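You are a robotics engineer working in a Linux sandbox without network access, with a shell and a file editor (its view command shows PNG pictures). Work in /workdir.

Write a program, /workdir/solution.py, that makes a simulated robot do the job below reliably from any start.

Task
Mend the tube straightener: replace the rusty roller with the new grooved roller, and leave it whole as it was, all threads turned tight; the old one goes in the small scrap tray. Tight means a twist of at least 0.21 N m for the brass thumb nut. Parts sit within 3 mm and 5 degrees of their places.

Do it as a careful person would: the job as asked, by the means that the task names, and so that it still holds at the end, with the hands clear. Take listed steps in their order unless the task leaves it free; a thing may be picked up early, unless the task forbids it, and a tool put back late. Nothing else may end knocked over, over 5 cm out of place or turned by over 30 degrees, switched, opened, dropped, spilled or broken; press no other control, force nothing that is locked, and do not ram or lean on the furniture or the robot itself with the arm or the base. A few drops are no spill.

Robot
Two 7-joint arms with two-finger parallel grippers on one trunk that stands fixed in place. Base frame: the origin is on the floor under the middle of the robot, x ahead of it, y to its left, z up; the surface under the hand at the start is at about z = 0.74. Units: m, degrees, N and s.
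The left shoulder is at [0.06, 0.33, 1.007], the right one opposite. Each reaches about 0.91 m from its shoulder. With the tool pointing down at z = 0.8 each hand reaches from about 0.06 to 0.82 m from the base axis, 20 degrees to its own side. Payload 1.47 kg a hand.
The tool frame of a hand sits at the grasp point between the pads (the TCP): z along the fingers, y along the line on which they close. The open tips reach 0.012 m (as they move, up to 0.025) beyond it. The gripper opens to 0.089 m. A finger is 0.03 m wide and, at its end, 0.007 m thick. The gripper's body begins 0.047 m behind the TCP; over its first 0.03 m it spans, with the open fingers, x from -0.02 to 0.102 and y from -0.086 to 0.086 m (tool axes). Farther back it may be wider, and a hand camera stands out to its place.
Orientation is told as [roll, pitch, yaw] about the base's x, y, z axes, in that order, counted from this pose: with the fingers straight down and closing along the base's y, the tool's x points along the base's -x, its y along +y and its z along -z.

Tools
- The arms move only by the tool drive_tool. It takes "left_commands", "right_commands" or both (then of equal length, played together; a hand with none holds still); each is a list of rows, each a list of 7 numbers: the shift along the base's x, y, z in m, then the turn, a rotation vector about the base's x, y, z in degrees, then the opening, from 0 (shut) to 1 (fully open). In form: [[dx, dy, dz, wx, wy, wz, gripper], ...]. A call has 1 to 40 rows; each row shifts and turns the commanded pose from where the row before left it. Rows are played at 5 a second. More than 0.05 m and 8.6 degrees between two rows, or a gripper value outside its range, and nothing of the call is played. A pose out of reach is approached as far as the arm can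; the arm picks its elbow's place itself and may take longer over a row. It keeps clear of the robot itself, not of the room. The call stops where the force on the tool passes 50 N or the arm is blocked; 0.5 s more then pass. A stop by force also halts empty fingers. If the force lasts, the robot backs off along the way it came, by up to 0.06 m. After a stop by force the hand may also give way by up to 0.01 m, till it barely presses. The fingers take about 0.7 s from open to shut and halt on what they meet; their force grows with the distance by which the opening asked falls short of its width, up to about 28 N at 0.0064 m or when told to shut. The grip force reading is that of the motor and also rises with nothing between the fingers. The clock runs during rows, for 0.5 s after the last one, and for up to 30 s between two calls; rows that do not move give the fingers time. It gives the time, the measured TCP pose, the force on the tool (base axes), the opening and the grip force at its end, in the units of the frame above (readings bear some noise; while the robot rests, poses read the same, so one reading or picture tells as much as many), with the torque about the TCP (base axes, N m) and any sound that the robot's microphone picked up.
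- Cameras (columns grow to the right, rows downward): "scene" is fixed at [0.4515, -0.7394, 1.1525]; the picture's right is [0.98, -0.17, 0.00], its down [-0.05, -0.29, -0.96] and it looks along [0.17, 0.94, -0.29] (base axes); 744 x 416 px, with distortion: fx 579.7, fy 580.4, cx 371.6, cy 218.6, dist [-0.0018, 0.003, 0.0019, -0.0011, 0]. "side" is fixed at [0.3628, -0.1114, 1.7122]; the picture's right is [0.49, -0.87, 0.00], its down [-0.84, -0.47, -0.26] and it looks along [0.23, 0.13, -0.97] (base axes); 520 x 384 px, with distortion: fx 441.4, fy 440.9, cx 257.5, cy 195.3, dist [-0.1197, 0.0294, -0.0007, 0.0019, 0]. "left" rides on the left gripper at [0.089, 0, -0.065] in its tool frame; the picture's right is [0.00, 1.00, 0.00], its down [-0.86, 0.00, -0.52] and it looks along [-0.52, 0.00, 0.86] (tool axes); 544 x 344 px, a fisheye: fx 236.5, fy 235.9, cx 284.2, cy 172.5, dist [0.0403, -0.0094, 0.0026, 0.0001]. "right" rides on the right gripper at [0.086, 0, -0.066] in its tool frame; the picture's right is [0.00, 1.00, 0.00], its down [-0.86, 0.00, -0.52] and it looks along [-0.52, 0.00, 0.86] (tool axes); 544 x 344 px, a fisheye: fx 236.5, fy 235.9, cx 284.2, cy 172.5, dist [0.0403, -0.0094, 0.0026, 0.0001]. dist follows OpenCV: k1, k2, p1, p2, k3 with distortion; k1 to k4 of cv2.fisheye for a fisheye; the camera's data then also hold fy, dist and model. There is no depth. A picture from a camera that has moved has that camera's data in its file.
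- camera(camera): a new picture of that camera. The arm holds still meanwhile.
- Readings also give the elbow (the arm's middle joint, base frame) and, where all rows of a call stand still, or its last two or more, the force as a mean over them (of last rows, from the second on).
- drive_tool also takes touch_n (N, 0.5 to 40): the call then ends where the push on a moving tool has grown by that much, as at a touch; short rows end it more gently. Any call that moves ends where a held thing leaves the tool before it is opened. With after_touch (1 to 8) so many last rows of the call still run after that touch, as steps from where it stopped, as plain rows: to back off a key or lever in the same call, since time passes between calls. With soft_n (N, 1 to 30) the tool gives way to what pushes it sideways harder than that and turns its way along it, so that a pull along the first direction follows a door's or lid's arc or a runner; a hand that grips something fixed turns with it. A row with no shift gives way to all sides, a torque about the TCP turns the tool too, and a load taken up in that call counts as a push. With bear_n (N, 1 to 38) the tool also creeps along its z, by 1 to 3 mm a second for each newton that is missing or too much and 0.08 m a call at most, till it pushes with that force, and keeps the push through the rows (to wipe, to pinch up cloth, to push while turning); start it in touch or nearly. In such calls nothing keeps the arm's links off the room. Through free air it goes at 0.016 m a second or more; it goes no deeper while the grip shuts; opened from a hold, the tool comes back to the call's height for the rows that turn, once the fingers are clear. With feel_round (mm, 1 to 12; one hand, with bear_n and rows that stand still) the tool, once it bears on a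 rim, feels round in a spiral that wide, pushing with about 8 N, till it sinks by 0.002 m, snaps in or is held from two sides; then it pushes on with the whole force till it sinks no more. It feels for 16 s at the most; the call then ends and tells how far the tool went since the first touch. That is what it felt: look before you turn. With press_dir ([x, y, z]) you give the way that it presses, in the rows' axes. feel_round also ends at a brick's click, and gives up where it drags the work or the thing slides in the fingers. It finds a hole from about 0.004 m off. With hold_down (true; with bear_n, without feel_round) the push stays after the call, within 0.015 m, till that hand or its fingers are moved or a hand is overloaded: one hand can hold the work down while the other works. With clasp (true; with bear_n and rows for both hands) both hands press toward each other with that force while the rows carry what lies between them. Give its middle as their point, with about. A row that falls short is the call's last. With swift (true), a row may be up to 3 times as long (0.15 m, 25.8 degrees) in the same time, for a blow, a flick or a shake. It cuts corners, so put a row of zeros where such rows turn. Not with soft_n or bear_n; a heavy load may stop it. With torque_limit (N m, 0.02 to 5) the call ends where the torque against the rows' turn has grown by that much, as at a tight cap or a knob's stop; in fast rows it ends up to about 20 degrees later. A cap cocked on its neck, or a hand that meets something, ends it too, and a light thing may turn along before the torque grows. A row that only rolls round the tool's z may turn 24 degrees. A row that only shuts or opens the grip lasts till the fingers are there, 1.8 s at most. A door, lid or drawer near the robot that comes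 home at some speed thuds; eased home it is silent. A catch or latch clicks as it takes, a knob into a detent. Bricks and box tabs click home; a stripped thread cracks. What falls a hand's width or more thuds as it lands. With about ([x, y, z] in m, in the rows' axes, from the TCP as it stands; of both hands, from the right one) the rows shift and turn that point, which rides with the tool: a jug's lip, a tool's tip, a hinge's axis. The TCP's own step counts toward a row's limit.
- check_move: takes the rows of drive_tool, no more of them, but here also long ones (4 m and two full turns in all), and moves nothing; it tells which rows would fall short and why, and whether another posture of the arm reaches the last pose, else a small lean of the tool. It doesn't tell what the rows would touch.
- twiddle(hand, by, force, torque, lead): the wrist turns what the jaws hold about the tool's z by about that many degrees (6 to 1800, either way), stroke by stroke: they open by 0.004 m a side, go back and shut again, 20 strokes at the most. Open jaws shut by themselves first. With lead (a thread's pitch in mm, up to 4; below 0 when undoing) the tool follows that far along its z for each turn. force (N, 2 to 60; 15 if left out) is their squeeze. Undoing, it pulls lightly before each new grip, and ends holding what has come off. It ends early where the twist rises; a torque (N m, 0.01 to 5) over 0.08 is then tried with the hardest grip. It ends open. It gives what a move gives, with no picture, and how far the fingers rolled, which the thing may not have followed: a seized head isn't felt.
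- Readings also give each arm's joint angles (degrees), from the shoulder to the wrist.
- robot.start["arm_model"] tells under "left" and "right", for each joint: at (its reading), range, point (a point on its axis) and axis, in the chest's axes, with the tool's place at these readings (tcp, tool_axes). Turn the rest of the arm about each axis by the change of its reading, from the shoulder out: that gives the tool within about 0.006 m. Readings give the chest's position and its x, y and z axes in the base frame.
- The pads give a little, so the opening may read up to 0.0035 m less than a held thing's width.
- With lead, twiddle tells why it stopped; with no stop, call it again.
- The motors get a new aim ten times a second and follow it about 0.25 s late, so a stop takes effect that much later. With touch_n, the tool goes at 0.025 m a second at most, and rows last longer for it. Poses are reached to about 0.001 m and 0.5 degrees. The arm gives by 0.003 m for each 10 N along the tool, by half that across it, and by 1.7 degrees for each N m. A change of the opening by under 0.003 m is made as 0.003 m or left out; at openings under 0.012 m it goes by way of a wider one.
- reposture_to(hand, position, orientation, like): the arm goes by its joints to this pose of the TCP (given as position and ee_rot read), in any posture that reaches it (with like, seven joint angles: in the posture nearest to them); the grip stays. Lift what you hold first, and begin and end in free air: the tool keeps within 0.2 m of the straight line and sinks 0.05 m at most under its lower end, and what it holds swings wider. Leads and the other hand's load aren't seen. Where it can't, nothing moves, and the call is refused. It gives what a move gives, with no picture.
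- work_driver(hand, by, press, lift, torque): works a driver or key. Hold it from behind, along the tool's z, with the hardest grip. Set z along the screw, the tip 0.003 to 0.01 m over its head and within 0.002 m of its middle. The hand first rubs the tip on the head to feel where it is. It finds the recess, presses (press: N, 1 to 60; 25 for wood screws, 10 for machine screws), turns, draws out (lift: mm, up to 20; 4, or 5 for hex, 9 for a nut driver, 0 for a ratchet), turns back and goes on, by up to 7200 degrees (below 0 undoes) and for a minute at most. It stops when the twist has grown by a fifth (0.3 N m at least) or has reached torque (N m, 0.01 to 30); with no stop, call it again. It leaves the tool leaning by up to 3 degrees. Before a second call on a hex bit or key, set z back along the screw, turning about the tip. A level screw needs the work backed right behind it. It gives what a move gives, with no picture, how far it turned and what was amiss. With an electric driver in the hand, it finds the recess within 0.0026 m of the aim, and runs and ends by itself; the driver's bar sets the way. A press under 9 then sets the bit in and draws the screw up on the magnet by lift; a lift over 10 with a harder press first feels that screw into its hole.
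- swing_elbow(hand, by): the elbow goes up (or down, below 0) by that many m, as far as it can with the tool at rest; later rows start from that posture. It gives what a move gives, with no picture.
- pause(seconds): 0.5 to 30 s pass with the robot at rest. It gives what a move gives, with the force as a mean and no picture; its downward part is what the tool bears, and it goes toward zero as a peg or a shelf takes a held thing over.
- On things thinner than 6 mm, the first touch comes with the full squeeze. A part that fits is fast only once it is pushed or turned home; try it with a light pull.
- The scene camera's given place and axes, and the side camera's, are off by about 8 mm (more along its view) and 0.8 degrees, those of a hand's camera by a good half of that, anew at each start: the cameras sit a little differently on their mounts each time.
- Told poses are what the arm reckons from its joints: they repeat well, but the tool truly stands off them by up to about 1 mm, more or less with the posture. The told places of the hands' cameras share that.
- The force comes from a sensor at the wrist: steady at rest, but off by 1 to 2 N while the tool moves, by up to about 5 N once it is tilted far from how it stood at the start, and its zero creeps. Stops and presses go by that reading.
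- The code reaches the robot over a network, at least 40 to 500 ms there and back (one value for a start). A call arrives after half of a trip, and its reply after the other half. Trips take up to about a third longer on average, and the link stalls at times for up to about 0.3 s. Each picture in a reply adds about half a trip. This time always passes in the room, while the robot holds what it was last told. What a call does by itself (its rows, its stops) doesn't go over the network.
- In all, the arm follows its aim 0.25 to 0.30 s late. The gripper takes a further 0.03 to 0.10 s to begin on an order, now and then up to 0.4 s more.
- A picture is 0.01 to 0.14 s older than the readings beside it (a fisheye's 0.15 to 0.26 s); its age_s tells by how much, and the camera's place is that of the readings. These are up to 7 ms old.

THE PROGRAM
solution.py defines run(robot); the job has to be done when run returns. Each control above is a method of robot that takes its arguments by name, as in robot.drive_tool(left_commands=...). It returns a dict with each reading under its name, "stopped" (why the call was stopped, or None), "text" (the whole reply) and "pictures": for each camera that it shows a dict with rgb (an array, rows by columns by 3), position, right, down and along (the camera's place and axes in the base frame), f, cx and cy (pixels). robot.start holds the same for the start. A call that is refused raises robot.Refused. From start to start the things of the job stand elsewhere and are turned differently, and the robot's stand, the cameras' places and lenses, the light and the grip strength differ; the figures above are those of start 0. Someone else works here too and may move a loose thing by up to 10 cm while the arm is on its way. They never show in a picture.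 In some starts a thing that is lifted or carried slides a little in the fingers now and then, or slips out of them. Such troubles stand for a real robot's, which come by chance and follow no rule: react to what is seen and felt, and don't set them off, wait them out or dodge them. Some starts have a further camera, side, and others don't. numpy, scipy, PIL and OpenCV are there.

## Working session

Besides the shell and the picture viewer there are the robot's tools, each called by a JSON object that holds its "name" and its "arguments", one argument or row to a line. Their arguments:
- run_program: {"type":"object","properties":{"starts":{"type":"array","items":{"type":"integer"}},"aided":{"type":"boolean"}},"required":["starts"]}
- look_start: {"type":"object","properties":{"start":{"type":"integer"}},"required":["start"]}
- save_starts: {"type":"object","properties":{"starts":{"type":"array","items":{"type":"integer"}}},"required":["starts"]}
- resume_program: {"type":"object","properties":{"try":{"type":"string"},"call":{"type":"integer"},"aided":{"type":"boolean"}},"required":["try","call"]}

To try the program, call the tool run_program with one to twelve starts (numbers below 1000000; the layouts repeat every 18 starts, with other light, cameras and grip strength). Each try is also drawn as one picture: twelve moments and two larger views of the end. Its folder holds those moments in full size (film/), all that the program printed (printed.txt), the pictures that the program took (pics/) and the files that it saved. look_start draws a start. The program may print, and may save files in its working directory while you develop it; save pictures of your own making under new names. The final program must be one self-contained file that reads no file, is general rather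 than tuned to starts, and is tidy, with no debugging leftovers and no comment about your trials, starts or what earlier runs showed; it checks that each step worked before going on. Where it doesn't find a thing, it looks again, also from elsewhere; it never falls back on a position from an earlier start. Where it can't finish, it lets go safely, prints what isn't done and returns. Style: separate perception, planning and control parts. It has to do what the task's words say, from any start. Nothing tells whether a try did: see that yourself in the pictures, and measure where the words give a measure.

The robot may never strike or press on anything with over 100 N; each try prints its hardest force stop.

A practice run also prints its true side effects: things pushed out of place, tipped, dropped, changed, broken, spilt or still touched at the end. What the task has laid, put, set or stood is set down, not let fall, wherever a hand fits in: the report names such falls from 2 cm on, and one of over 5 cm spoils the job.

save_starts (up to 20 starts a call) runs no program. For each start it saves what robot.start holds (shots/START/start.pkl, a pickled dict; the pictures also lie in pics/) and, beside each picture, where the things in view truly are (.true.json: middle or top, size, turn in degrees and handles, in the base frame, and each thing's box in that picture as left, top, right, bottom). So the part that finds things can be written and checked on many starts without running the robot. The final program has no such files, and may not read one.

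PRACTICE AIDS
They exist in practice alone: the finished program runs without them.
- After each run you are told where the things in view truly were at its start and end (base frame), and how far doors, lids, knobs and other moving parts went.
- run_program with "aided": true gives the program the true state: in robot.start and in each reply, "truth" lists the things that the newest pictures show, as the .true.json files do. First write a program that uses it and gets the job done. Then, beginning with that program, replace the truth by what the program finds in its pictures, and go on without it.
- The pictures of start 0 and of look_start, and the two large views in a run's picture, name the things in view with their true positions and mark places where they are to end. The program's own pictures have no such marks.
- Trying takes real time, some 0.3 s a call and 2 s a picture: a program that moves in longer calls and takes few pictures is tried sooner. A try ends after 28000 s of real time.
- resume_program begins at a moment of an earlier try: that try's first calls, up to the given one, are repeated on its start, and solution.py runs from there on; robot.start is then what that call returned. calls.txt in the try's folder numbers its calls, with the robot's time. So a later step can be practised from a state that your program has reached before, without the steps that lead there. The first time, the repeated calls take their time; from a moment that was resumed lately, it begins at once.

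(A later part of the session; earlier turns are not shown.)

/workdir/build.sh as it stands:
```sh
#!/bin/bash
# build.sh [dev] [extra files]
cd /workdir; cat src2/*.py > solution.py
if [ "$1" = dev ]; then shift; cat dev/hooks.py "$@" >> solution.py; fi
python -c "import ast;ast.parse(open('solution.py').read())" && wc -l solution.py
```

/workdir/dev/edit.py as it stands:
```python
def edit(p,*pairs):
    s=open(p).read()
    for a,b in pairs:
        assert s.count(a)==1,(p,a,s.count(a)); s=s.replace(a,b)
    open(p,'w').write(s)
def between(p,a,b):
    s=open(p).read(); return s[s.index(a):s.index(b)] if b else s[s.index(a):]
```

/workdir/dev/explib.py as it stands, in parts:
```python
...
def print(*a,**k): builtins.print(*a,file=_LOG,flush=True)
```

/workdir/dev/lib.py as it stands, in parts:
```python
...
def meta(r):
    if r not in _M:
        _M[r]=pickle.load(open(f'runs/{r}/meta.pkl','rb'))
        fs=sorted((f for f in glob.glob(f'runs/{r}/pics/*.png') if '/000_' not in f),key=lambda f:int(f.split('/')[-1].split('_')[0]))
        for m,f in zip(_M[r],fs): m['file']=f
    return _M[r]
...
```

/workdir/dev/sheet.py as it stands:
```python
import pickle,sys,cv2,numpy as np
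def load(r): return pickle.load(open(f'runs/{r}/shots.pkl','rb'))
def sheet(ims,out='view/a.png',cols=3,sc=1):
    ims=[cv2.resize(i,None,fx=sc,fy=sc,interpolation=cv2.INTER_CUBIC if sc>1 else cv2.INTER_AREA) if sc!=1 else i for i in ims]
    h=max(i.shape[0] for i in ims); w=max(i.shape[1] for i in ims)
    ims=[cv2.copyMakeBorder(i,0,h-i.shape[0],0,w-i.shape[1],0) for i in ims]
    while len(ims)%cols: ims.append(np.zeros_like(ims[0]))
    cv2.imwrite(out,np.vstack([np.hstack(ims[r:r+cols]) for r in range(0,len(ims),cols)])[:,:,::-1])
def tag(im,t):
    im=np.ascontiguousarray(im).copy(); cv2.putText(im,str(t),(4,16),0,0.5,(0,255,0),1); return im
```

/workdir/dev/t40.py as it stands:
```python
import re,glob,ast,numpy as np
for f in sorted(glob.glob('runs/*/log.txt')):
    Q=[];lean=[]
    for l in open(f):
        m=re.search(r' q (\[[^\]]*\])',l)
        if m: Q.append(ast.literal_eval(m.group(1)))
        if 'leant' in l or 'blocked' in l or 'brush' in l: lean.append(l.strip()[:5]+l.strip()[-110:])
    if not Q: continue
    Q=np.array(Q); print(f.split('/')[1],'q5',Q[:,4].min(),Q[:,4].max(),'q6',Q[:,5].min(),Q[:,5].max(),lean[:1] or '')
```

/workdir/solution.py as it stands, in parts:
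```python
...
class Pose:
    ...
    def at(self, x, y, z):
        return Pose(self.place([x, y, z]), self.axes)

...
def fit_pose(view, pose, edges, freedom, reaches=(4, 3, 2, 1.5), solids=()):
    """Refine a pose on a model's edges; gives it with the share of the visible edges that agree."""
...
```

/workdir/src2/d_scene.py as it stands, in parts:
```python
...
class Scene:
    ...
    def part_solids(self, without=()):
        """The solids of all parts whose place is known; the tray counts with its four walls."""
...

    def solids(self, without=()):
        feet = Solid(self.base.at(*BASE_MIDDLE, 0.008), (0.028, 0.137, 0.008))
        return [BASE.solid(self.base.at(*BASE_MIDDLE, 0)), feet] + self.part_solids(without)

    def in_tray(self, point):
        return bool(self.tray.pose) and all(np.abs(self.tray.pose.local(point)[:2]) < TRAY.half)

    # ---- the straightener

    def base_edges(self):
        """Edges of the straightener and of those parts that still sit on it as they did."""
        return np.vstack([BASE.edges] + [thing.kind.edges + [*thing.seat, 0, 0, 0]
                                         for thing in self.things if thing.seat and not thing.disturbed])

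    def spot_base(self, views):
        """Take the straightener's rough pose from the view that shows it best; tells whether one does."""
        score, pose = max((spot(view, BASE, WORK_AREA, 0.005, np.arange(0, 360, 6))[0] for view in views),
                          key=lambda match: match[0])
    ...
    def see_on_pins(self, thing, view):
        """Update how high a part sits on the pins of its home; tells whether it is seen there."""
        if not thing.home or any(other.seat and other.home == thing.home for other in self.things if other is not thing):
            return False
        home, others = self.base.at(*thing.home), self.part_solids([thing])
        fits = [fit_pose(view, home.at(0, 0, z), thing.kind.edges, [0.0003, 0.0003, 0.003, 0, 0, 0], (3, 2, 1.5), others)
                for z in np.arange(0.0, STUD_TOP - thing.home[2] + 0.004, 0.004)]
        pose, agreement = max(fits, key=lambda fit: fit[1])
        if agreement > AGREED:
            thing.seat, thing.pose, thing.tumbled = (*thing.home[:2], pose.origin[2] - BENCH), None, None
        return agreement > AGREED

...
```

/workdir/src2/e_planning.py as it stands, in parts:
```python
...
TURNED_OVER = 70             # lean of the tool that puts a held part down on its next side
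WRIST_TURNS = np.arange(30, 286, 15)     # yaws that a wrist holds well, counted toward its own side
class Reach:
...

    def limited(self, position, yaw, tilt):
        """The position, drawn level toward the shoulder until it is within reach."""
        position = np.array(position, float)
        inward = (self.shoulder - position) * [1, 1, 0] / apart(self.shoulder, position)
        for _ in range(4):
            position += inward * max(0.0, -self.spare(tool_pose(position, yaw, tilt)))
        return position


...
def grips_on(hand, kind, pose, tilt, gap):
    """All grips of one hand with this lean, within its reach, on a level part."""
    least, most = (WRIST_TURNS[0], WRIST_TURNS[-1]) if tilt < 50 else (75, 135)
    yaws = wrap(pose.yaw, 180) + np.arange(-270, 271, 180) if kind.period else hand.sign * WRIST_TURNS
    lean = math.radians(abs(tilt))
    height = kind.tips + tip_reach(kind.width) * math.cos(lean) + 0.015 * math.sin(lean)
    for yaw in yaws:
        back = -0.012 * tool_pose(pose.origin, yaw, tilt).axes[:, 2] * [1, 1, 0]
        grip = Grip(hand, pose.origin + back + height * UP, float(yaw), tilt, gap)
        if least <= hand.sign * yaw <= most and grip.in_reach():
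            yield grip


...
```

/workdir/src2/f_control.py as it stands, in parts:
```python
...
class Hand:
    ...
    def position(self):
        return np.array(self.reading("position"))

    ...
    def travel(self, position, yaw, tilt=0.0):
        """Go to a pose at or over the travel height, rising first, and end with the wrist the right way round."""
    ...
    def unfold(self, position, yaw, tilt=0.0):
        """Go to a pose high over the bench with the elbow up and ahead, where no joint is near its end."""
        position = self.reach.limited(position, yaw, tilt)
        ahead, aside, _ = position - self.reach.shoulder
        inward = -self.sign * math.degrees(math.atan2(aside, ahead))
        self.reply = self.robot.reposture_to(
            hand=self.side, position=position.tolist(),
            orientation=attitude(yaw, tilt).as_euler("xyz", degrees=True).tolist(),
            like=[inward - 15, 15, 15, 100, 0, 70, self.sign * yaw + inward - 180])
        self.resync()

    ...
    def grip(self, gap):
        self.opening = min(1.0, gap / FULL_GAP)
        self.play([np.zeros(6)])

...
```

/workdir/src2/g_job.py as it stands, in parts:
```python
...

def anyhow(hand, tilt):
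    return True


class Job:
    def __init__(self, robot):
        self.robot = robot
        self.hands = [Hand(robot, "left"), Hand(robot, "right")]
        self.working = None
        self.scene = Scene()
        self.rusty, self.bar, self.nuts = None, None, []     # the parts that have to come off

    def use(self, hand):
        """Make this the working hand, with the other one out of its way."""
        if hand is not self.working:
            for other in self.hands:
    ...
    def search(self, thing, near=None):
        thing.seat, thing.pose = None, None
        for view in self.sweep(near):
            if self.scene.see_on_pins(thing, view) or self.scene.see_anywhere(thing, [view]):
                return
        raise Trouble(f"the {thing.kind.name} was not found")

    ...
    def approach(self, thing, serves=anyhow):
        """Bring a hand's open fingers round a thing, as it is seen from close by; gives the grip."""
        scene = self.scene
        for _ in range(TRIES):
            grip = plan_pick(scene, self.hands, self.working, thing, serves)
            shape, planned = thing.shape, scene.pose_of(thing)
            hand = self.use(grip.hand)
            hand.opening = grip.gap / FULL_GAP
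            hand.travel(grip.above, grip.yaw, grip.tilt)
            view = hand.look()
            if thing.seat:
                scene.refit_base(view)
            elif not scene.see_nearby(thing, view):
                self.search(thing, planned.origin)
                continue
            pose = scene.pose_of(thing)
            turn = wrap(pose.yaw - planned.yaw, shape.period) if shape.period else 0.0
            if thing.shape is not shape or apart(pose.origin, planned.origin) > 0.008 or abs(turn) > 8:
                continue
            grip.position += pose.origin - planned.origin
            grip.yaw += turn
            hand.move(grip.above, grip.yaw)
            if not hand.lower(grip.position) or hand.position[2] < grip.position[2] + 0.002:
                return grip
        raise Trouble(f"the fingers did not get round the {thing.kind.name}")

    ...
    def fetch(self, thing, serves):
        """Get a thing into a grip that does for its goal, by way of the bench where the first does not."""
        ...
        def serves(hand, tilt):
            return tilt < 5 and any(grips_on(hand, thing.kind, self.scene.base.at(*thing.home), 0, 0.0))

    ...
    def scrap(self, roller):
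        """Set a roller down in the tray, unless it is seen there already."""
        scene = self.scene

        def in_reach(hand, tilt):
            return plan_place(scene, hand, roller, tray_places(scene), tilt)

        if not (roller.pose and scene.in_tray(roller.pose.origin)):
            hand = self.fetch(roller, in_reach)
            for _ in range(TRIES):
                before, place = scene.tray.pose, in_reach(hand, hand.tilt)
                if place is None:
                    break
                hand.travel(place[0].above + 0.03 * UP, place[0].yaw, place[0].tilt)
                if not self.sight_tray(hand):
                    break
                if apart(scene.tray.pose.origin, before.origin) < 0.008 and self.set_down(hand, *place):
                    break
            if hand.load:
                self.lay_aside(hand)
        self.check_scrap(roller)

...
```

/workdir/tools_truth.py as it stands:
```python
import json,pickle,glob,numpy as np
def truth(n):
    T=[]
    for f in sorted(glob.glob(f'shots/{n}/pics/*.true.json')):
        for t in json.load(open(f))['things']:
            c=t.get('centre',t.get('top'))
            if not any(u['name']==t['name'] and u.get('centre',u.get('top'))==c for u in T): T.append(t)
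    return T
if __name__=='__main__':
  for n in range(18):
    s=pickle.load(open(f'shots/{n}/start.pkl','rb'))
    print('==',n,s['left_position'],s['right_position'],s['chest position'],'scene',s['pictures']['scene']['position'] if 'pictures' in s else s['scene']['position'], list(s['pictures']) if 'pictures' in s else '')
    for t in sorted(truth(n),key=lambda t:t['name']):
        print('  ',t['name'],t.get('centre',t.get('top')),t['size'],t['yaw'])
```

```bash
cd /workdir; for s in 73 77; do echo == $s; cut -c1-200 runs/023_start$s/log.txt | grep -v "0.12,0.12" | grep -v '^  File\|^    [a-z^~]\|^  *[~^]' | tail -16; tail -2 runs/023_start$s/calls.txt; done; python dev/t40.py | grep 023
```

```text
== 73
#249 t462 r n5  p [0.4568, -0.1971, 0.8695] e [-0.3, 0.1, -121.7] F [-0.3, 0.2, 0.3] Mz 0.0 gap 0.0539 gf 0.1 q [4, -2, 15, 136, 1, 46, -40]  
#250 t467 r n21 {'touch_n': 5.0} p [0.4574, -0.1974, 0.7691] e [-0.2, 0.1, -121.6] F [-0.5, 0.3, 0.4] Mz 0.0 gap 0.0539 gf 0.2 q [4, 13, 13, 140, -6, 28, -36]  
> lift thumb nut Grip(right [0.4574 -0.1969 0.7698] y-122 t0 g0.054)
  #251 t469 r n1  p [0.4573, -0.1975, 0.7691] e [-0.2, 0.1, -122.1] F [-0.3, 0.3, 0.2] Mz -0.01 gap 0.0297 gf 28.1 q [4, 13, 13, 140, -6, 28, -36]  
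  #252 t472 r n11  p [0.4565, -0.1977, 0.8691] e [-0.3, 0.1, -122.1] F [-0.4, 0.4, -0.9] Mz 0.01 gap 0.0297 gf 27.8 q [4, -2, 15, 136, 1, 46, -40]  
> lay_aside right 70
  = plan_place -> (Grip(right [0.5984 -0.3359 0.7676] y-90 t70 g0.042),<0.5984 -0.3246 0.7400 y0.0 l0.0>)
  > set_down right Grip(right [0.5984 -0.3359 0.7676] y-90 t70 g0.042) <0.5984 -0.3246 0.7400 y0.0 l0.0>
    #254 t475 r n8  p [0.5991, -0.3363, 0.8695] e [0.2, 0.1, -90.0] F [-0.4, 0.1, 0.5] Mz 0.0 gap 0.0 gf 8.0 q [-8, 19, 8, 109, -3, 52, -88] heard: thud | stopped in row 8 (right hand): the held thing
  ! set_down Trouble('the right hand was stopped: stopped in row 8 (right hand): the held thing left the tool; the commanded pose is now the measured one')
! lay_aside Trouble('the right hand was stopped: stopped in row 8 (right hand): the held thing left the tool; the commanded pose is now the measured one')
Traceback (most recent call last):
<run_path>.Trouble: the right hand was stopped: stopped in row 8 (right hand): the held thing left the tool; the commanded pose is now the measured one

253 472.6 s check_move
254 475.2 s drive_tool
== 77
#252 t443 r n18  p [0.5133, -0.1216, 0.8709] e [0.3, 0.0, 136.3] F [-0.4, 0.6, -0.2] Mz 0.02 gap 0.0539 gf 0.0 q [24, 12, 1, 118, 0, 50, 69]  
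#253 t448 r n21 {'touch_n': 5.0} p [0.5126, -0.1221, 0.7704] e [0.3, 0.0, 136.4] F [0.1, 0.4, -0.1] Mz 0.02 gap 0.0539 gf 0.0 q [21, 24, 4, 122, -3, 35, 70]  
> lift thumb nut Grip(right [0.5127 -0.1225 0.7698] y-223 t0 g0.054)
  #254 t449 r n1  p [0.513, -0.122, 0.7708] e [0.2, 0.0, 136.4] F [-0.7, 0.4, 0.7] Mz 0.01 gap 0.0297 gf 27.7 q [21, 23, 4, 122, -3, 35, 70]  
  #255 t452 r n11  p [0.5125, -0.1225, 0.8704] e [0.2, 0.0, 136.4] F [-0.4, 0.6, -1.2] Mz 0.01 gap 0.0297 gf 28.3 q [21, 12, 4, 119, -1, 49, 69]  
> lay_aside right 70
  = plan_place -> (Grip(right [0.5088 -0.1859 0.7676] y-90 t70 g0.042),<0.5088 -0.1746 0.7400 y-0.0 l0.0>)
  > set_down right Grip(right [0.5088 -0.1859 0.7676] y-90 t70 g0.042) <0.5088 -0.1746 0.7400 y-0.0 l0.0>
    #257 t454 r n18  p [0.5115, -0.1402, 0.8706] e [0.2, 0.1, 176.2] F [-0.1, 0.5, 0.0] Mz 0.02 gap 0.0 gf 14.6 q [16, 11, 7, 121, -2, 49, 28] heard: thud | stopped in row 6 (right hand): the held thi
  ! set_down Trouble('the right hand was stopped: stopped in row 6 (right hand): the held thing left the tool; the commanded pose is now the measured one')
! lay_aside Trouble('the right hand was stopped: stopped in row 6 (right hand): the held thing left the tool; the commanded pose is now the measured one')
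Traceback (most recent call last):
<run_path>.Trouble: the right hand was stopped: stopped in row 6 (right hand): the held thing left the tool; the commanded pose is now the measured one

256 452.9 s check_move
257 454.5 s drive_tool
023_start70 q5 -34 101 q6 -42 93 
023_start73 q5 -35 122 q6 28 94 
023_start74 q5 -39 134 q6 -64 99 
023_start77 q5 -36 135 q6 -68 95 
```

View /workdir/runs/023_start73/film.png

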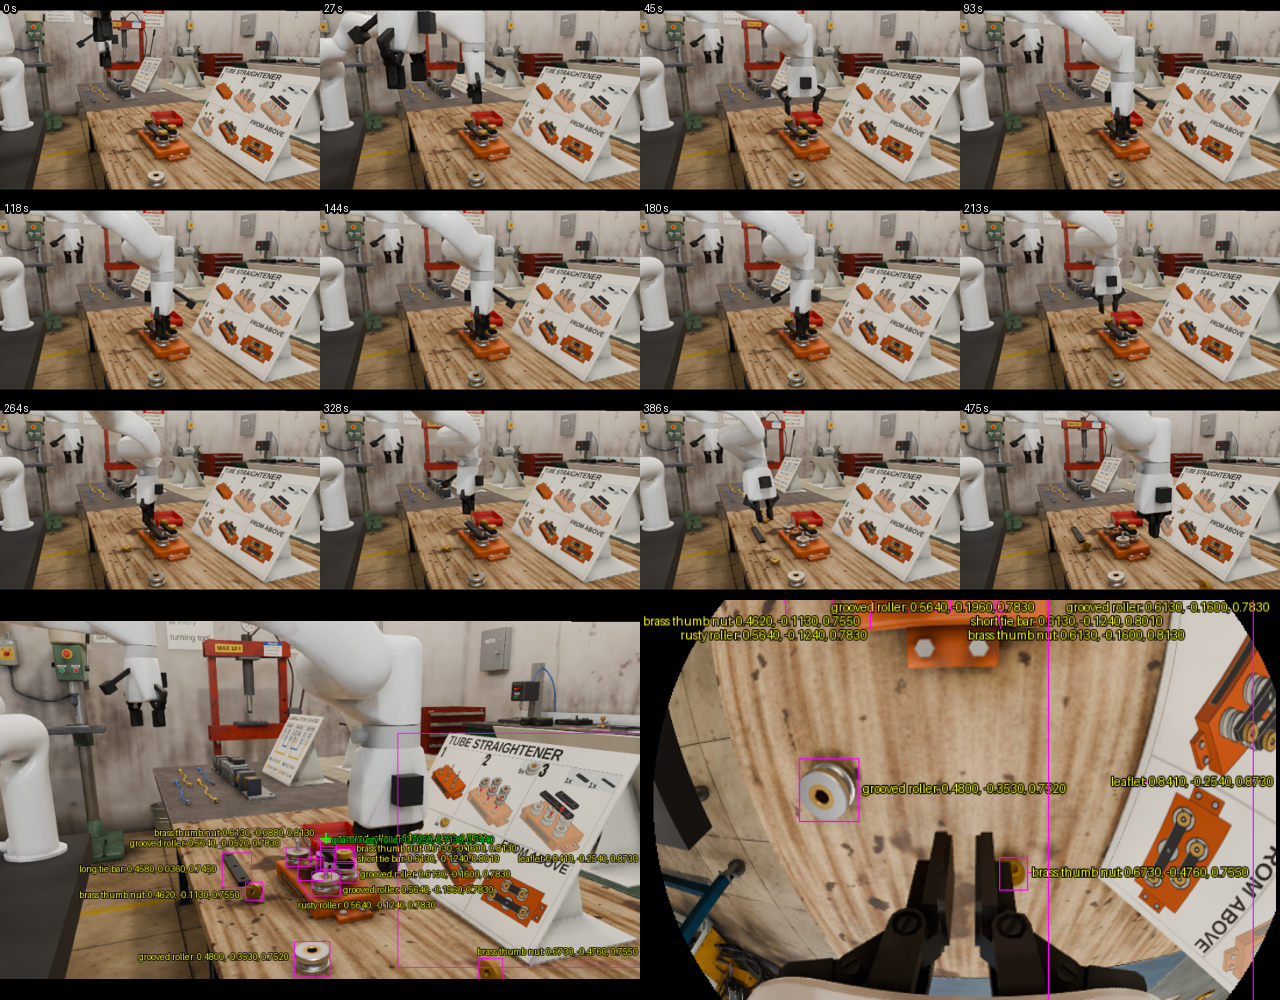

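```bash
cd /workdir; for s in 70 74 77; do echo == $s; grep -E "^ *#" runs/023_start$s/log.txt | sed 's/F \[.*gap/gap/; s/{.position.*\]} p/REPOSTURE p/' | grep -E -B2 -A3 "q \[[^]]*, -[0-9]+, -?[0-9]+\]" | cut -c1-170 | head -16; done
```

```text
== 70
  #211 t362 l n10  p [0.507, -0.0291, 0.8707] e [-0.1, -14.7, 90.0] gap 0.0296 gf 27.8 q [31, 34, 15, 86, -20, 73, -37]  
    #213 t366 l n4  p [0.5023, -0.0337, 0.8698] e [-0.1, -15.0, 120.2] gap 0.0296 gf 28.0 q [33, 37, 12, 79, -12, 79, -13]  
    #215 t370 l n12  p [0.5027, -0.0332, 0.8701] e [-0.2, 70.1, 119.7] gap 0.0296 gf 27.6 q [-37, 75, 75, 142, 4, -40, -80]  
    #216 t372 l n8  p [0.5021, -0.0339, 0.9496] e [0.0, 70.0, 119.8] gap 0.0296 gf 27.5 q [-42, 62, 86, 144, 14, -35, -75]  
    #217 t373 l n0 REPOSTURE p [0.5021, -0.0341, 0.9503] e [-0.1, 70.0, 119.7] gap 0.0296 gf 28.3 q [-41, 60, 85, 144, 12, -35, -72]  
    #218 t374 l n4  p [0.5017, -0.0341, 0.8689] e [-0.1, 69.9, 120.1] gap 0.0296 gf 27.4 q [-36, 73, 73, 142, 1, -41, -76]  
    #219 t379 l n20 {'touch_n': 5.0} p [0.5026, -0.0335, 0.7713] e [0.0, 69.9, 120.2] gap 0.0296 gf 28.2 q [-33, 88, 62, 135, -12, -42, -81]  
    #220 t381 l n9 {'touch_n': 3.0} p [0.5027, -0.0338, 0.7633] e [-0.3, 69.7, 119.9] gap 0.0296 gf 28.2 q [-33, 89, 61, 134, -13, -42, -81] stopped in row 7 (left hand):
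    #221 t382 l n1  p [0.5026, -0.0338, 0.7635] e [0.7, 69.9, 120.8] gap 0.042 gf 0.1 q [-33, 90, 61, 134, -13, -42, -81]  
    #222 t385 l n11  p [0.5017, -0.034, 0.8702] e [0.8, 70.1, 120.9] gap 0.042 gf 0.0 q [-36, 72, 73, 142, 0, -41, -75]  
#224 t388 l n10  p [0.5025, -0.0335, 0.87] e [0.1, 0.4, 120.2] gap 0.042 gf 0.1 q [31, 25, 9, 100, -4, 55, -18]  
  #225 t390 l n5  p [0.5021, -0.0338, 0.9201] e [0.2, 0.3, 120.2] gap 0.042 gf 0.0 q [31, 22, 10, 97, -4, 62, -18]  
  #226 t394 l n20  p [0.3296, 0.4004, 1.0258] e [-0.1, 0.1, 30.0] gap 0.0887 gf 0.1 q [16, -44, -23, 141, -16, 81, -148]  
== 74
  #230 t405 l n10  p [0.5078, -0.0745, 0.8693] e [-0.1, -14.8, 90.0] gap 0.0293 gf 27.9 q [40, 40, 9, 75, -16, 77, -37]  
    #232 t410 l n6  p [0.5164, -0.12, 0.8694] e [0.0, -14.9, 134.8] gap 0.0293 gf 27.9 q [43, 60, 4, 39, -4, 96, 1]  
    #234 t414 l n12  p [0.5195, -0.1238, 0.8695] e [0.2, 69.9, 135.2] gap 0.0293 gf 28.1 q [48, 40, -4, 126, -2, -56, 3]  
    #235 t416 l n9  p [0.5196, -0.1238, 0.9489] e [0.2, 69.8, 135.3] gap 0.0293 gf 27.9 q [48, 27, -4, 129, -2, -46, 3]  
    #236 t418 l n0 REPOSTURE p [0.5201, -0.1244, 0.9503] e [-0.3, 70.1, 134.7] gap 0.0293 gf 28.1 q [2, 40, 54, 128, 18, -50, -40]  
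    #237 t420 l n4  p [0.5202, -0.1241, 0.8689] e [0.0, 69.9, 134.9] gap 0.0293 gf 28.1 q [7, 53, 47, 125, 9, -58, -40]  
    #238 t424 l n20 {'touch_n': 5.0} p [0.52, -0.1233, 0.7712] e [0.2, 69.7, 135.1] gap 0.0293 gf 28.2 q [11, 69, 41, 116, 0, -64, -40]  
    #239 t426 l n9 {'touch_n': 3.0} p [0.5204, -0.1239, 0.7624] e [0.2, 69.4, 135.1] gap 0.0293 gf 27.7 q [12, 70, 40, 115, -1, -64, -40] stopped in row 7 (left hand): TO
    #240 t428 l n1  p [0.5202, -0.1239, 0.7626] e [0.2, 69.6, 135.0] gap 0.0415 gf 0.1 q [12, 70, 40, 115, -1, -64, -40]  
    #241 t430 l n11  p [0.5202, -0.1231, 0.8709] e [0.1, 69.7, 135.0] gap 0.0415 gf 0.1 q [7, 52, 47, 125, 9, -57, -40]  
#243 t434 l n10  p [0.5203, -0.1235, 0.8709] e [-0.1, 0.4, 135.0] gap 0.0415 gf 0.1 q [69, 46, -37, 76, 28, 67, -15]  
  #244 t435 l n5  p [0.5203, -0.1236, 0.92] e [0.0, 0.6, 135.0] gap 0.0415 gf 0.1 q [69, 43, -38, 71, 26, 73, -14]  
  #245 t441 l n23  p [0.3294, 0.4011, 1.0274] e [-0.2, 0.2, 30.2] gap 0.0883 gf 0.0 q [58, -66, -43, 137, -39, 99, -120]  
--
              #548 t1151 r n11  p [0.5069, -0.0686, 0.8712] e [0.1, -14.9, -75.0] gap 0.0295 gf 28.2 q [16, 20, 22, 108, -24, 61, -54]  
                #550 t1157 r n4  p [0.5044, 0.0154, 0.8702] e [-0.1, -15.2, -104.8] gap 0.0295 gf 27.6 q [27, 35, 19, 85, -19, 76, -24]  
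== 77
  #230 t394 l n10  p [0.5074, -0.0785, 0.8698] e [0.2, -14.8, 90.0] gap 0.0297 gf 28.1 q [40, 41, 9, 73, -16, 78, -38]  
    #232 t398 l n6  p [0.5007, -0.1064, 0.8693] e [0.3, -15.1, 135.0] gap 0.0297 gf 27.5 q [42, 51, 4, 55, -3, 89, 1]  
    #234 t401 l n12  p [0.5, -0.1062, 0.8693] e [0.1, 69.9, 134.9] gap 0.0297 gf 27.5 q [49, 38, -5, 131, -2, -59, 4]  
    #235 t403 l n8  p [0.4998, -0.1066, 0.9495] e [0.1, 69.9, 134.9] gap 0.0297 gf 27.9 q [49, 24, -5, 135, -2, -49, 3]  
    #236 t405 l n0 REPOSTURE p [0.5013, -0.1063, 0.9494] e [-0.1, 69.8, 134.7] gap 0.0297 gf 27.8 q [-2, 38, 58, 133, 18, -52, -40]  
    #237 t407 l n4  p [0.5002, -0.1071, 0.8703] e [0.3, 70.3, 135.5] gap 0.0297 gf 28.1 q [4, 53, 51, 130, 9, -62, -42]  
    #238 t411 l n20 {'touch_n': 5.0} p [0.5008, -0.1067, 0.7718] e [0.3, 70.2, 135.5] gap 0.0297 gf 28.2 q [8, 70, 42, 122, -1, -68, -42]  
    #239 t413 l n9 {'touch_n': 3.0} p [0.5005, -0.1071, 0.7634] e [0.3, 70.1, 135.5] gap 0.0297 gf 28.0 q [9, 71, 42, 121, -2, -68, -42] stopped in row 7 (left hand): TOU
    #240 t414 l n1  p [0.5006, -0.1069, 0.7633] e [0.3, 70.0, 135.6] gap 0.0416 gf 0.0 q [9, 71, 42, 121, -2, -68, -42]  
    #241 t417 l n11  p [0.5, -0.1077, 0.8703] e [0.4, 70.0, 135.7] gap 0.0416 gf 0.0 q [4, 53, 50, 130, 10, -62, -42]  
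#243 t420 l n10  p [0.5006, -0.1072, 0.8702] e [0.0, -0.1, 135.0] gap 0.0416 gf 0.0 q [67, 38, -30, 85, 20, 63, -12]  
  #244 t422 l n5  p [0.5001, -0.1067, 0.9197] e [0.1, 0.0, 135.1] gap 0.0416 gf 0.1 q [66, 35, -30, 81, 18, 69, -10]  
  #245 t428 l n22  p [0.3309, 0.4014, 1.0284] e [0.0, -0.1, 29.9] gap 0.0889 gf 0.1 q [52, -62, -41, 138, -36, 95, -124]  
```

```bash
cd /workdir; python - <<'E'
exec(open('dev/lib.py').read())
for r in('023_start73','023_start77'):
    m=meta(r)[-1]; print(r,m['n'],m['side'],m['stack'],[(i,t[0],t[2] and t[2][0]) for i,t in enumerate(m['things']) if not t[1]],m['lies'])
E
```

```text
023_start73 247 right ['search'] [(5, 'long tie bar', array([0.46, 0.04, 0.74])), (7, 'thumb nut', array([ 0.46, -0.12,  0.74])), (8, 'thumb nut', None), (11, 'new roller', array([ 0.48, -0.35,  0.74])), (12, 'scrap tray', array([0.71, 0.11, 0.74]))] [None, None, None, None, None, None, None, 1, None, None, None, None, None]
023_start77 250 right ['search'] [(5, 'long tie bar', array([0.51, 0.18, 0.74])), (7, 'thumb nut', array([0.52, 0.02, 0.74])), (8, 'thumb nut', None), (11, 'new roller', array([ 0.59, -0.16,  0.74])), (12, 'scrap tray', array([0.69, 0.3 , 0.74]))] [None, None, None, None, None, None, None, 1, None, None, None, None, None]
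```

```bash
cd /workdir; cat > /tmp/e.py <<'E'
exec(open('dev/edit.py').read())
edit('src2/e_planning.py',
('''    def limited(self, position, yaw, tilt):''','''    def bearing(self, position):
        """The direction of a point from the shoulder, as a turn from straight ahead."""
        return math.degrees(math.atan2(position[1] - self.shoulder[1], position[0] - self.shoulder[0]))

    def limited(self, position, yaw, tilt):'''),
('''    least, most = (WRIST_TURNS[0], WRIST_TURNS[-1]) if tilt < 50 else (75, 135)
''','''    least, most = WRIST_TURNS[0], WRIST_TURNS[-1]
    if tilt == TURNED_OVER:      # the tool has to lie across the forearm, or the wrist flips
        least, most = 75, 138 + min(0.0, hand.sign * hand.reach.bearing(pose.origin))
'''))
edit('src2/f_control.py',
('''[5] < 0
''','''[5] < -30
'''),
('''        ahead, aside, _ = position - self.reach.shoulder
        inward = -self.sign * math.degrees(math.atan2(aside, ahead))
''','''        inward = -self.sign * self.reach.bearing(position)
'''))
edit('src2/g_job.py',
('''        hand.travel(grip.above, grip.yaw, grip.tilt)
        solids =''','''        hand.travel(grip.above, grip.yaw, grip.tilt)
        if hand.wrist_flipped:
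            return False
        solids ='''))
E
python /tmp/e.py; python dev/mkresume.py 023_start73 247 8 2 >/dev/null; sed -i "s/^    lost=8/    job.working.release(0.042); m['tool']=(job.working.position,)\n    lost=8/" dev/_resume.py; ./build.sh dev dev/_resume.py
```

```text
1533 solution.py
```

{"name": "resume_program", "arguments": {
  "try": "023_start73",
  "call": 254,
  "aided": true
}}

```text
start 73: the program ran to its end; ended at 606 s after 47 calls; force stops 0; side effects: none; picture: runs/024_start73/film.png
truly, at the start (base frame, m): grooved roller middle [0.564, -0.052, 0.783], turned -90.0 degrees; grooved roller middle [0.48, -0.353, 0.752], turned -167.0 degrees; grooved roller middle [0.564, -0.196, 0.783], turned -90.0 degrees; grooved roller middle [0.613, -0.088, 0.783], turned -90.0 degrees; grooved roller middle [0.613, -0.16, 0.783], turned -90.0 degrees; long tie bar middle [0.564, -0.124, 0.801], turned -90.0 degrees; short tie bar middle [0.613, -0.124, 0.801], turned -90.0 degrees; brass thumb nut middle [0.564, -0.052, 0.813], turned -90.0 degrees; brass thumb nut middle [0.564, -0.196, 0.813], turned -90.0 degrees; brass thumb nut middle [0.613, -0.088, 0.813], turned -90.0 degrees; brass thumb nut middle [0.613, -0.16, 0.813], turned -90.0 degrees; rusty roller middle [0.564, -0.124, 0.783], turned -90.0 degrees; strt scrap top [0.705, 0.113, 0.744], turned -98.0 degrees; small scrap tray middle [0.705, 0.113, 0.758], turned -98.0 degrees
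truly, at the end (base frame, m): grooved roller middle [0.564, -0.052, 0.783], turned -90.0 degrees; grooved roller middle [0.48, -0.353, 0.752], turned -167.0 degrees; grooved roller middle [0.564, -0.196, 0.783], turned -90.0 degrees; grooved roller middle [0.613, -0.088, 0.783], turned -90.0 degrees; grooved roller middle [0.613, -0.16, 0.783], turned -90.0 degrees; long tie bar middle [0.458, 0.036, 0.745], turned -90.0 degrees; short tie bar middle [0.613, -0.124, 0.801], turned -90.0 degrees; brass thumb nut middle [0.902, -0.47, 0.755], turned 177.0 degrees; brass thumb nut middle [0.462, -0.113, 0.755], turned 150.0 degrees; brass thumb nut middle [0.613, -0.088, 0.813], turned -90.0 degrees; brass thumb nut middle [0.613, -0.16, 0.813], turned -90.0 degrees; rusty roller middle [0.564, -0.124, 0.783], turned -90.0 degrees; strt scrap top [0.705, 0.113, 0.744], turned -98.0 degrees; small scrap tray middle [0.705, 0.113, 0.758], turned -98.0 degrees
FAILED Trouble('the thumb nut was not found')
```

```bash
cd /workdir; python dev/mkresume.py 023_start77 250 8 2 >/dev/null; sed -i "s/^    lost=8/    job.working.release(0.042); m['tool']=(job.working.position,)\n    lost=8/" dev/_resume.py; ./build.sh dev dev/_resume.py
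```

```text
1533 solution.py
```

{"name": "resume_program", "arguments": {
  "try": "023_start77",
  "call": 257,
  "aided": true
}}

```text
start 77: the program ran to its end; ended at 1244 s after 285 calls; force stops 0; side effects: none; picture: runs/025_start77/film.png
truly, at the start (base frame, m): grooved roller middle [0.613, 0.098, 0.783], turned -90.0 degrees; grooved roller middle [0.59, -0.162, 0.752], turned -157.0 degrees; grooved roller middle [0.614, -0.046, 0.783], turned -90.0 degrees; grooved roller middle [0.662, 0.062, 0.783], turned -90.0 degrees; grooved roller middle [0.663, -0.01, 0.783], turned -90.0 degrees; long tie bar middle [0.613, 0.026, 0.801], turned -90.0 degrees; short tie bar middle [0.662, 0.026, 0.801], turned -90.0 degrees; brass thumb nut middle [0.613, 0.098, 0.813], turned -90.0 degrees; brass thumb nut middle [0.614, -0.046, 0.813], turned -90.0 degrees; brass thumb nut middle [0.662, 0.062, 0.813], turned -90.0 degrees; brass thumb nut middle [0.663, -0.01, 0.813], turned -90.0 degrees; rusty roller middle [0.613, 0.026, 0.783], turned -90.0 degrees; strt scrap top [0.692, 0.3, 0.744], turned -57.0 degrees
truly, at the end (base frame, m): grooved roller middle [0.613, 0.098, 0.783], turned -90.0 degrees; grooved roller middle [0.614, 0.026, 0.783], turned 79.0 degrees; grooved roller middle [0.614, -0.046, 0.783], turned -90.0 degrees; grooved roller middle [0.662, 0.062, 0.783], turned -90.0 degrees; grooved roller middle [0.663, -0.01, 0.783], turned -90.0 degrees; long tie bar middle [0.613, 0.027, 0.801], turned -90.0 degrees; short tie bar middle [0.662, 0.026, 0.801], turned -90.0 degrees; brass thumb nut middle [0.613, 0.098, 0.813], turned 133.0 degrees; brass thumb nut middle [0.614, -0.046, 0.813],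 turned -130.0 degrees; brass thumb nut middle [0.662, 0.062, 0.813], turned -100.0 degrees; brass thumb nut middle [0.663, -0.01, 0.813], turned -101.0 degrees; rusty roller middle [0.696, 0.302, 0.756], turned 124.0 degrees; strt scrap top [0.692, 0.3, 0.744], turned -57.0 degrees
Trying again: the right hand was stopped: stopped in row 6 (right hand): the held thing left the tool; the commanded pose is now the measured one
Trying again: the fingers missed the thumb nut
done
```

```bash
cd /workdir; grep -E "turn_over|! |> search|> take |plan_pick|find" runs/025_start77/log.txt | grep -v "0.12,0.12" | cut -c1-175 | sed -n 1,60p; ./build.sh; awk 'length>120{print FILENAME": "FNR": "length}' src2/*.py; python -m pyflakes solution.py 2>&1 | head
```

```text
> search thumb nut [0.5119 -0.1401 0.8706]
  = find thumb nut view5 (0.62,0,0.3,0.56) -> (0.5569,<0.5737 -0.1311 0.7400 y64.0 l0.0>,thumb nut/h30/0)
      > take rusty roller f
          = plan_pick -> Grip(left [0.6143 0.0254 0.7975] y180 t0 g0.058)
    = find scrap tray view21 (0.6936,0.3009,0.015,0.015) 0 -> (0.6181,<0.6915 0.2984 0.7400 y32.5 l0.0>,scrap tray/h36/0)
      = find scrap tray view31 (0.6915,0.2984,0.015,0.015) 0 () -> (0.9025,<0.6925 0.2991 0.7400 y32.5 l0.0>,scrap tray/h36/0)
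      = find rusty roller view31 (0.6963,0.3023,0.015,0.015) 0.004 () -> (0.7645,<0.6969 0.3016 0.7440 y-0.0 l0.0>,rusty roller/h24/0)
      > take new roller f
          = plan_pick -> Grip(right [0.5896 -0.1644 0.7665] y-60 t0 g0.070)
          = find new roller view38 (0.5896,-0.1644,0.015,0.015) 0 () -> (0.7275,<0.5910 -0.1624 0.7400 y-0.0 l0.0>,new roller/h24/0)
      > take long tie bar f
          = plan_pick -> Grip(left [0.5108 0.1849 0.7672] y90 t0 g0.048)
          = find long tie bar view66 (0.5108,0.1849,0.015,0.015) 0 () -> (0.7465,<0.5107 0.1850 0.7400 y-0.1 l0.0>,long tie bar/h10/0)
        > take thumb nut f
            = plan_pick -> Grip(right [0.5153 0.0197 0.7698] y-59 t0 g0.042)
            = find thumb nut view92 (0.5153,0.01967,0.015,0.015) 0 () -> (0.5315,<0.5153 0.0203 0.7400 y-148.6 l0.0>,thumb nut/h30/0)
          > turn_over thumb nut Grip(right [0.5153 0.0203 0.7698] y-59 t0 g0.042)
            > search thumb nut [0.5075 -0.1724 0.7400]
              = find thumb nut view110 (0.62,0,0.3,0.56) -> (0.8711,<0.5090 -0.1773 0.7400 y-0.0 l0.0>,thumb nut/h15/0)
            = plan_pick -> Grip(right [0.5090 -0.1773 0.7678] y-90 t0 g0.054)
            = find thumb nut view114 (0.509,-0.1773,0.015,0.015) 0 () -> (0.8544,<0.5091 -0.1773 0.7400 y-0.0 l0.0>,thumb nut/h15/0)
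          ! lift Trouble('the right hand was stopped: stopped in row 6 (right hand): the held thing left the tool; the commanded pose is now the measured one')
        ! take Trouble('the right hand was stopped: stopped in row 6 (right hand): the held thing left the tool; the commanded pose is now the measured one')
      ! fetch Trouble('the right hand was stopped: stopped in row 6 (right hand): the held thing left the tool; the commanded pose is now the measured one')
    ! put_on Trouble('the right hand was stopped: stopped in row 6 (right hand): the held thing left the tool; the commanded pose is now the measured one')
  ! fasten Trouble('the right hand was stopped: stopped in row 6 (right hand): the held thing left the tool; the commanded pose is now the measured one')
    > search thumb nut [0.5092 -0.1774 0.8167]
      = find thumb nut view124 (0.62,0,0.3,0.56) -> (0.8788,<0.5106 -0.1772 0.7400 y-0.0 l0.0>,thumb nut/h15/0)
        > take thumb nut f
            = plan_pick -> Grip(right [0.5106 -0.1772 0.7678] y-90 t0 g0.054)
            = find thumb nut view128 (0.5106,-0.1772,0.015,0.015) 0 () -> (0.8314,<0.5101 -0.1772 0.7400 y-0.0 l0.0>,thumb nut/h15/0)
      = plan_pick -> Grip(right [0.6143 -0.0455 0.8414] y-90 t0 g0.042)
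        > take thumb nut f
            = plan_pick -> Grip(right [0.5737 -0.1311 0.7698] y-206 t0 g0.042)
            = find thumb nut view172 (0.5737,-0.1311,0.015,0.015) 0 () -> (0.6238,<0.5728 -0.1305 0.7400 y64.1 l0.0>,thumb nut/h30/0)
          > turn_over thumb nut Grip(right [0.5728 -0.1305 0.7698] y-206 t0 g0.042)
            > search thumb nut [0.5090 -0.0722 0.7400]
              = find thumb nut view190 (0.62,0,0.3,0.56) -> (0.8538,<0.5102 -0.0757 0.7400 y-0.0 l0.0>,thumb nut/h15/0)
            = plan_pick -> Grip(right [0.5102 -0.0757 0.7678] y-90 t0 g0.054)
            = find thumb nut view194 (0.5102,-0.0757,0.015,0.015) 0 () -> (0.8791,<0.5102 -0.0758 0.7400 y-0.0 l0.0>,thumb nut/h15/0)
          ! lift Trouble('the fingers missed the thumb nut')
        ! take Trouble('the fingers missed the thumb nut')
      ! fetch Trouble('the fingers missed the thumb nut')
    ! put_on Trouble('the fingers missed the thumb nut')
  ! fasten Trouble('the fingers missed the thumb nut')
    > search thumb nut [0.5106 -0.0760 0.7670]
      = find thumb nut view203 (0.62,0,0.3,0.56) -> (0.7871,<0.4522 -0.0951 0.7400 y-0.0 l0.0>,thumb nut/h15/0)
        > take thumb nut f
            = plan_pick -> Grip(right [0.4522 -0.0951 0.7678] y-90 t0 g0.054)
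            = find thumb nut view207 (0.4522,-0.09508,0.015,0.015) 0 () -> (0.7666,<0.4525 -0.0952 0.7400 y-0.0 l0.0>,thumb nut/h15/0)
      = plan_pick -> Grip(left [0.6139 0.0983 0.8417] y90 t0 g0.042)
      = plan_pick -> Grip(right [0.6632 -0.0105 0.8338] y-90 t0 g0.042)
      = plan_pick -> Grip(left [0.6634 0.0626 0.8338] y90 t0 g0.042)
      = find scrap tray view282 (0.6925,0.2991,0.015,0.015) 0 () -> (0.9236,<0.6926 0.2989 0.7400 y32.5 l0.0>,scrap tray/h36/0)
      = find rusty roller view282 (0.6969,0.3016,0.015,0.015) 0.004 () -> (0.7858,<0.6969 0.3014 0.7440 y-0.0 l0.0>,rusty roller/h24/0)
1441 solution.py
src2/d_scene.py: 151: 121
src2/d_scene.py: 154: 121
python3.13: No module named pyflakes
```

```bash
cd /workdir; cat > /tmp/e.py <<'E'
exec(open('dev/edit.py').read())
edit('src2/d_scene.py',
('''        if not thing.home or any(other.seat and other.home == thing.home for other in self.things if other is not thing):
            return False
        home, others = self.base.at(*thing.home), self.part_solids([thing])
        fits = [fit_pose(view, home.at(0, 0, z), thing.kind.edges, [0.0003, 0.0003, 0.003, 0, 0, 0], (3, 2, 1.5), others)
''','''        occupied = [other.home for other in self.things if other.seat and other is not thing]
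        if not thing.home or thing.home in occupied:
            return False
        home, others = self.base.at(*thing.home), self.part_solids([thing])
        freedom = [0.0003, 0.0003, 0.003, 0, 0, 0]
        fits = [fit_pose(view, home.at(0, 0, z), thing.kind.edges, freedom, (3, 2, 1.5), others)
'''))
edit('src2/g_job.py',
('''        if not (roller.pose and scene.in_tray(roller.pose.origin)):
            hand = self.fetch(roller, in_reach)
''','''        if not scene.tray.pose:
            self.search(scene.tray)
        if not scene.is_scrapped(roller):
            hand = self.fetch(roller, in_reach)
'''),
('''        if not (roller.pose and scene.in_tray(roller.pose.origin)):
            raise''','''        if not scene.is_scrapped(roller):
            raise'''),
('''def anyhow(hand, tilt):
    return True''','''def anyhow(hand, tilt):
    """Any grip serves."""
    return True'''),
('''class Job:
    def __init__''','''class Job:
    """The steps of the repair, each checked and taken up again after a setback."""

    def __init__'''))
edit('src2/d_scene.py',
('''    # ---- the straightener

''','''    def is_scrapped(self, thing):
        return bool(thing.pose) and self.in_tray(thing.pose.origin)

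    # ---- the straightener

'''))
E
python /tmp/e.py; ./build.sh; awk 'length>120{print FILENAME": "FNR": "length}' src2/*.py
python - <<'E'
import ast,re
src=open('/workdir/solution.py').read(); t=ast.parse(src)
names=[n.name for n in ast.walk(t) if isinstance(n,(ast.FunctionDef,ast.ClassDef))]
names+=[x.id for n in t.body if isinstance(n,ast.Assign) for tg in n.targets for x in ast.walk(tg) if isinstance(x,ast.Name)]
print([n for n in names if len(re.findall(r'\b'+n+r'\b',src))<2])
print([l for l in src.split('\n') if re.search(r'open\(|truth|pickle|trial|debug',l)])
E
rm -rf src2_v3; cp -r src2 src2_v3
```

```text
1451 solution.py
['run']
[]
```

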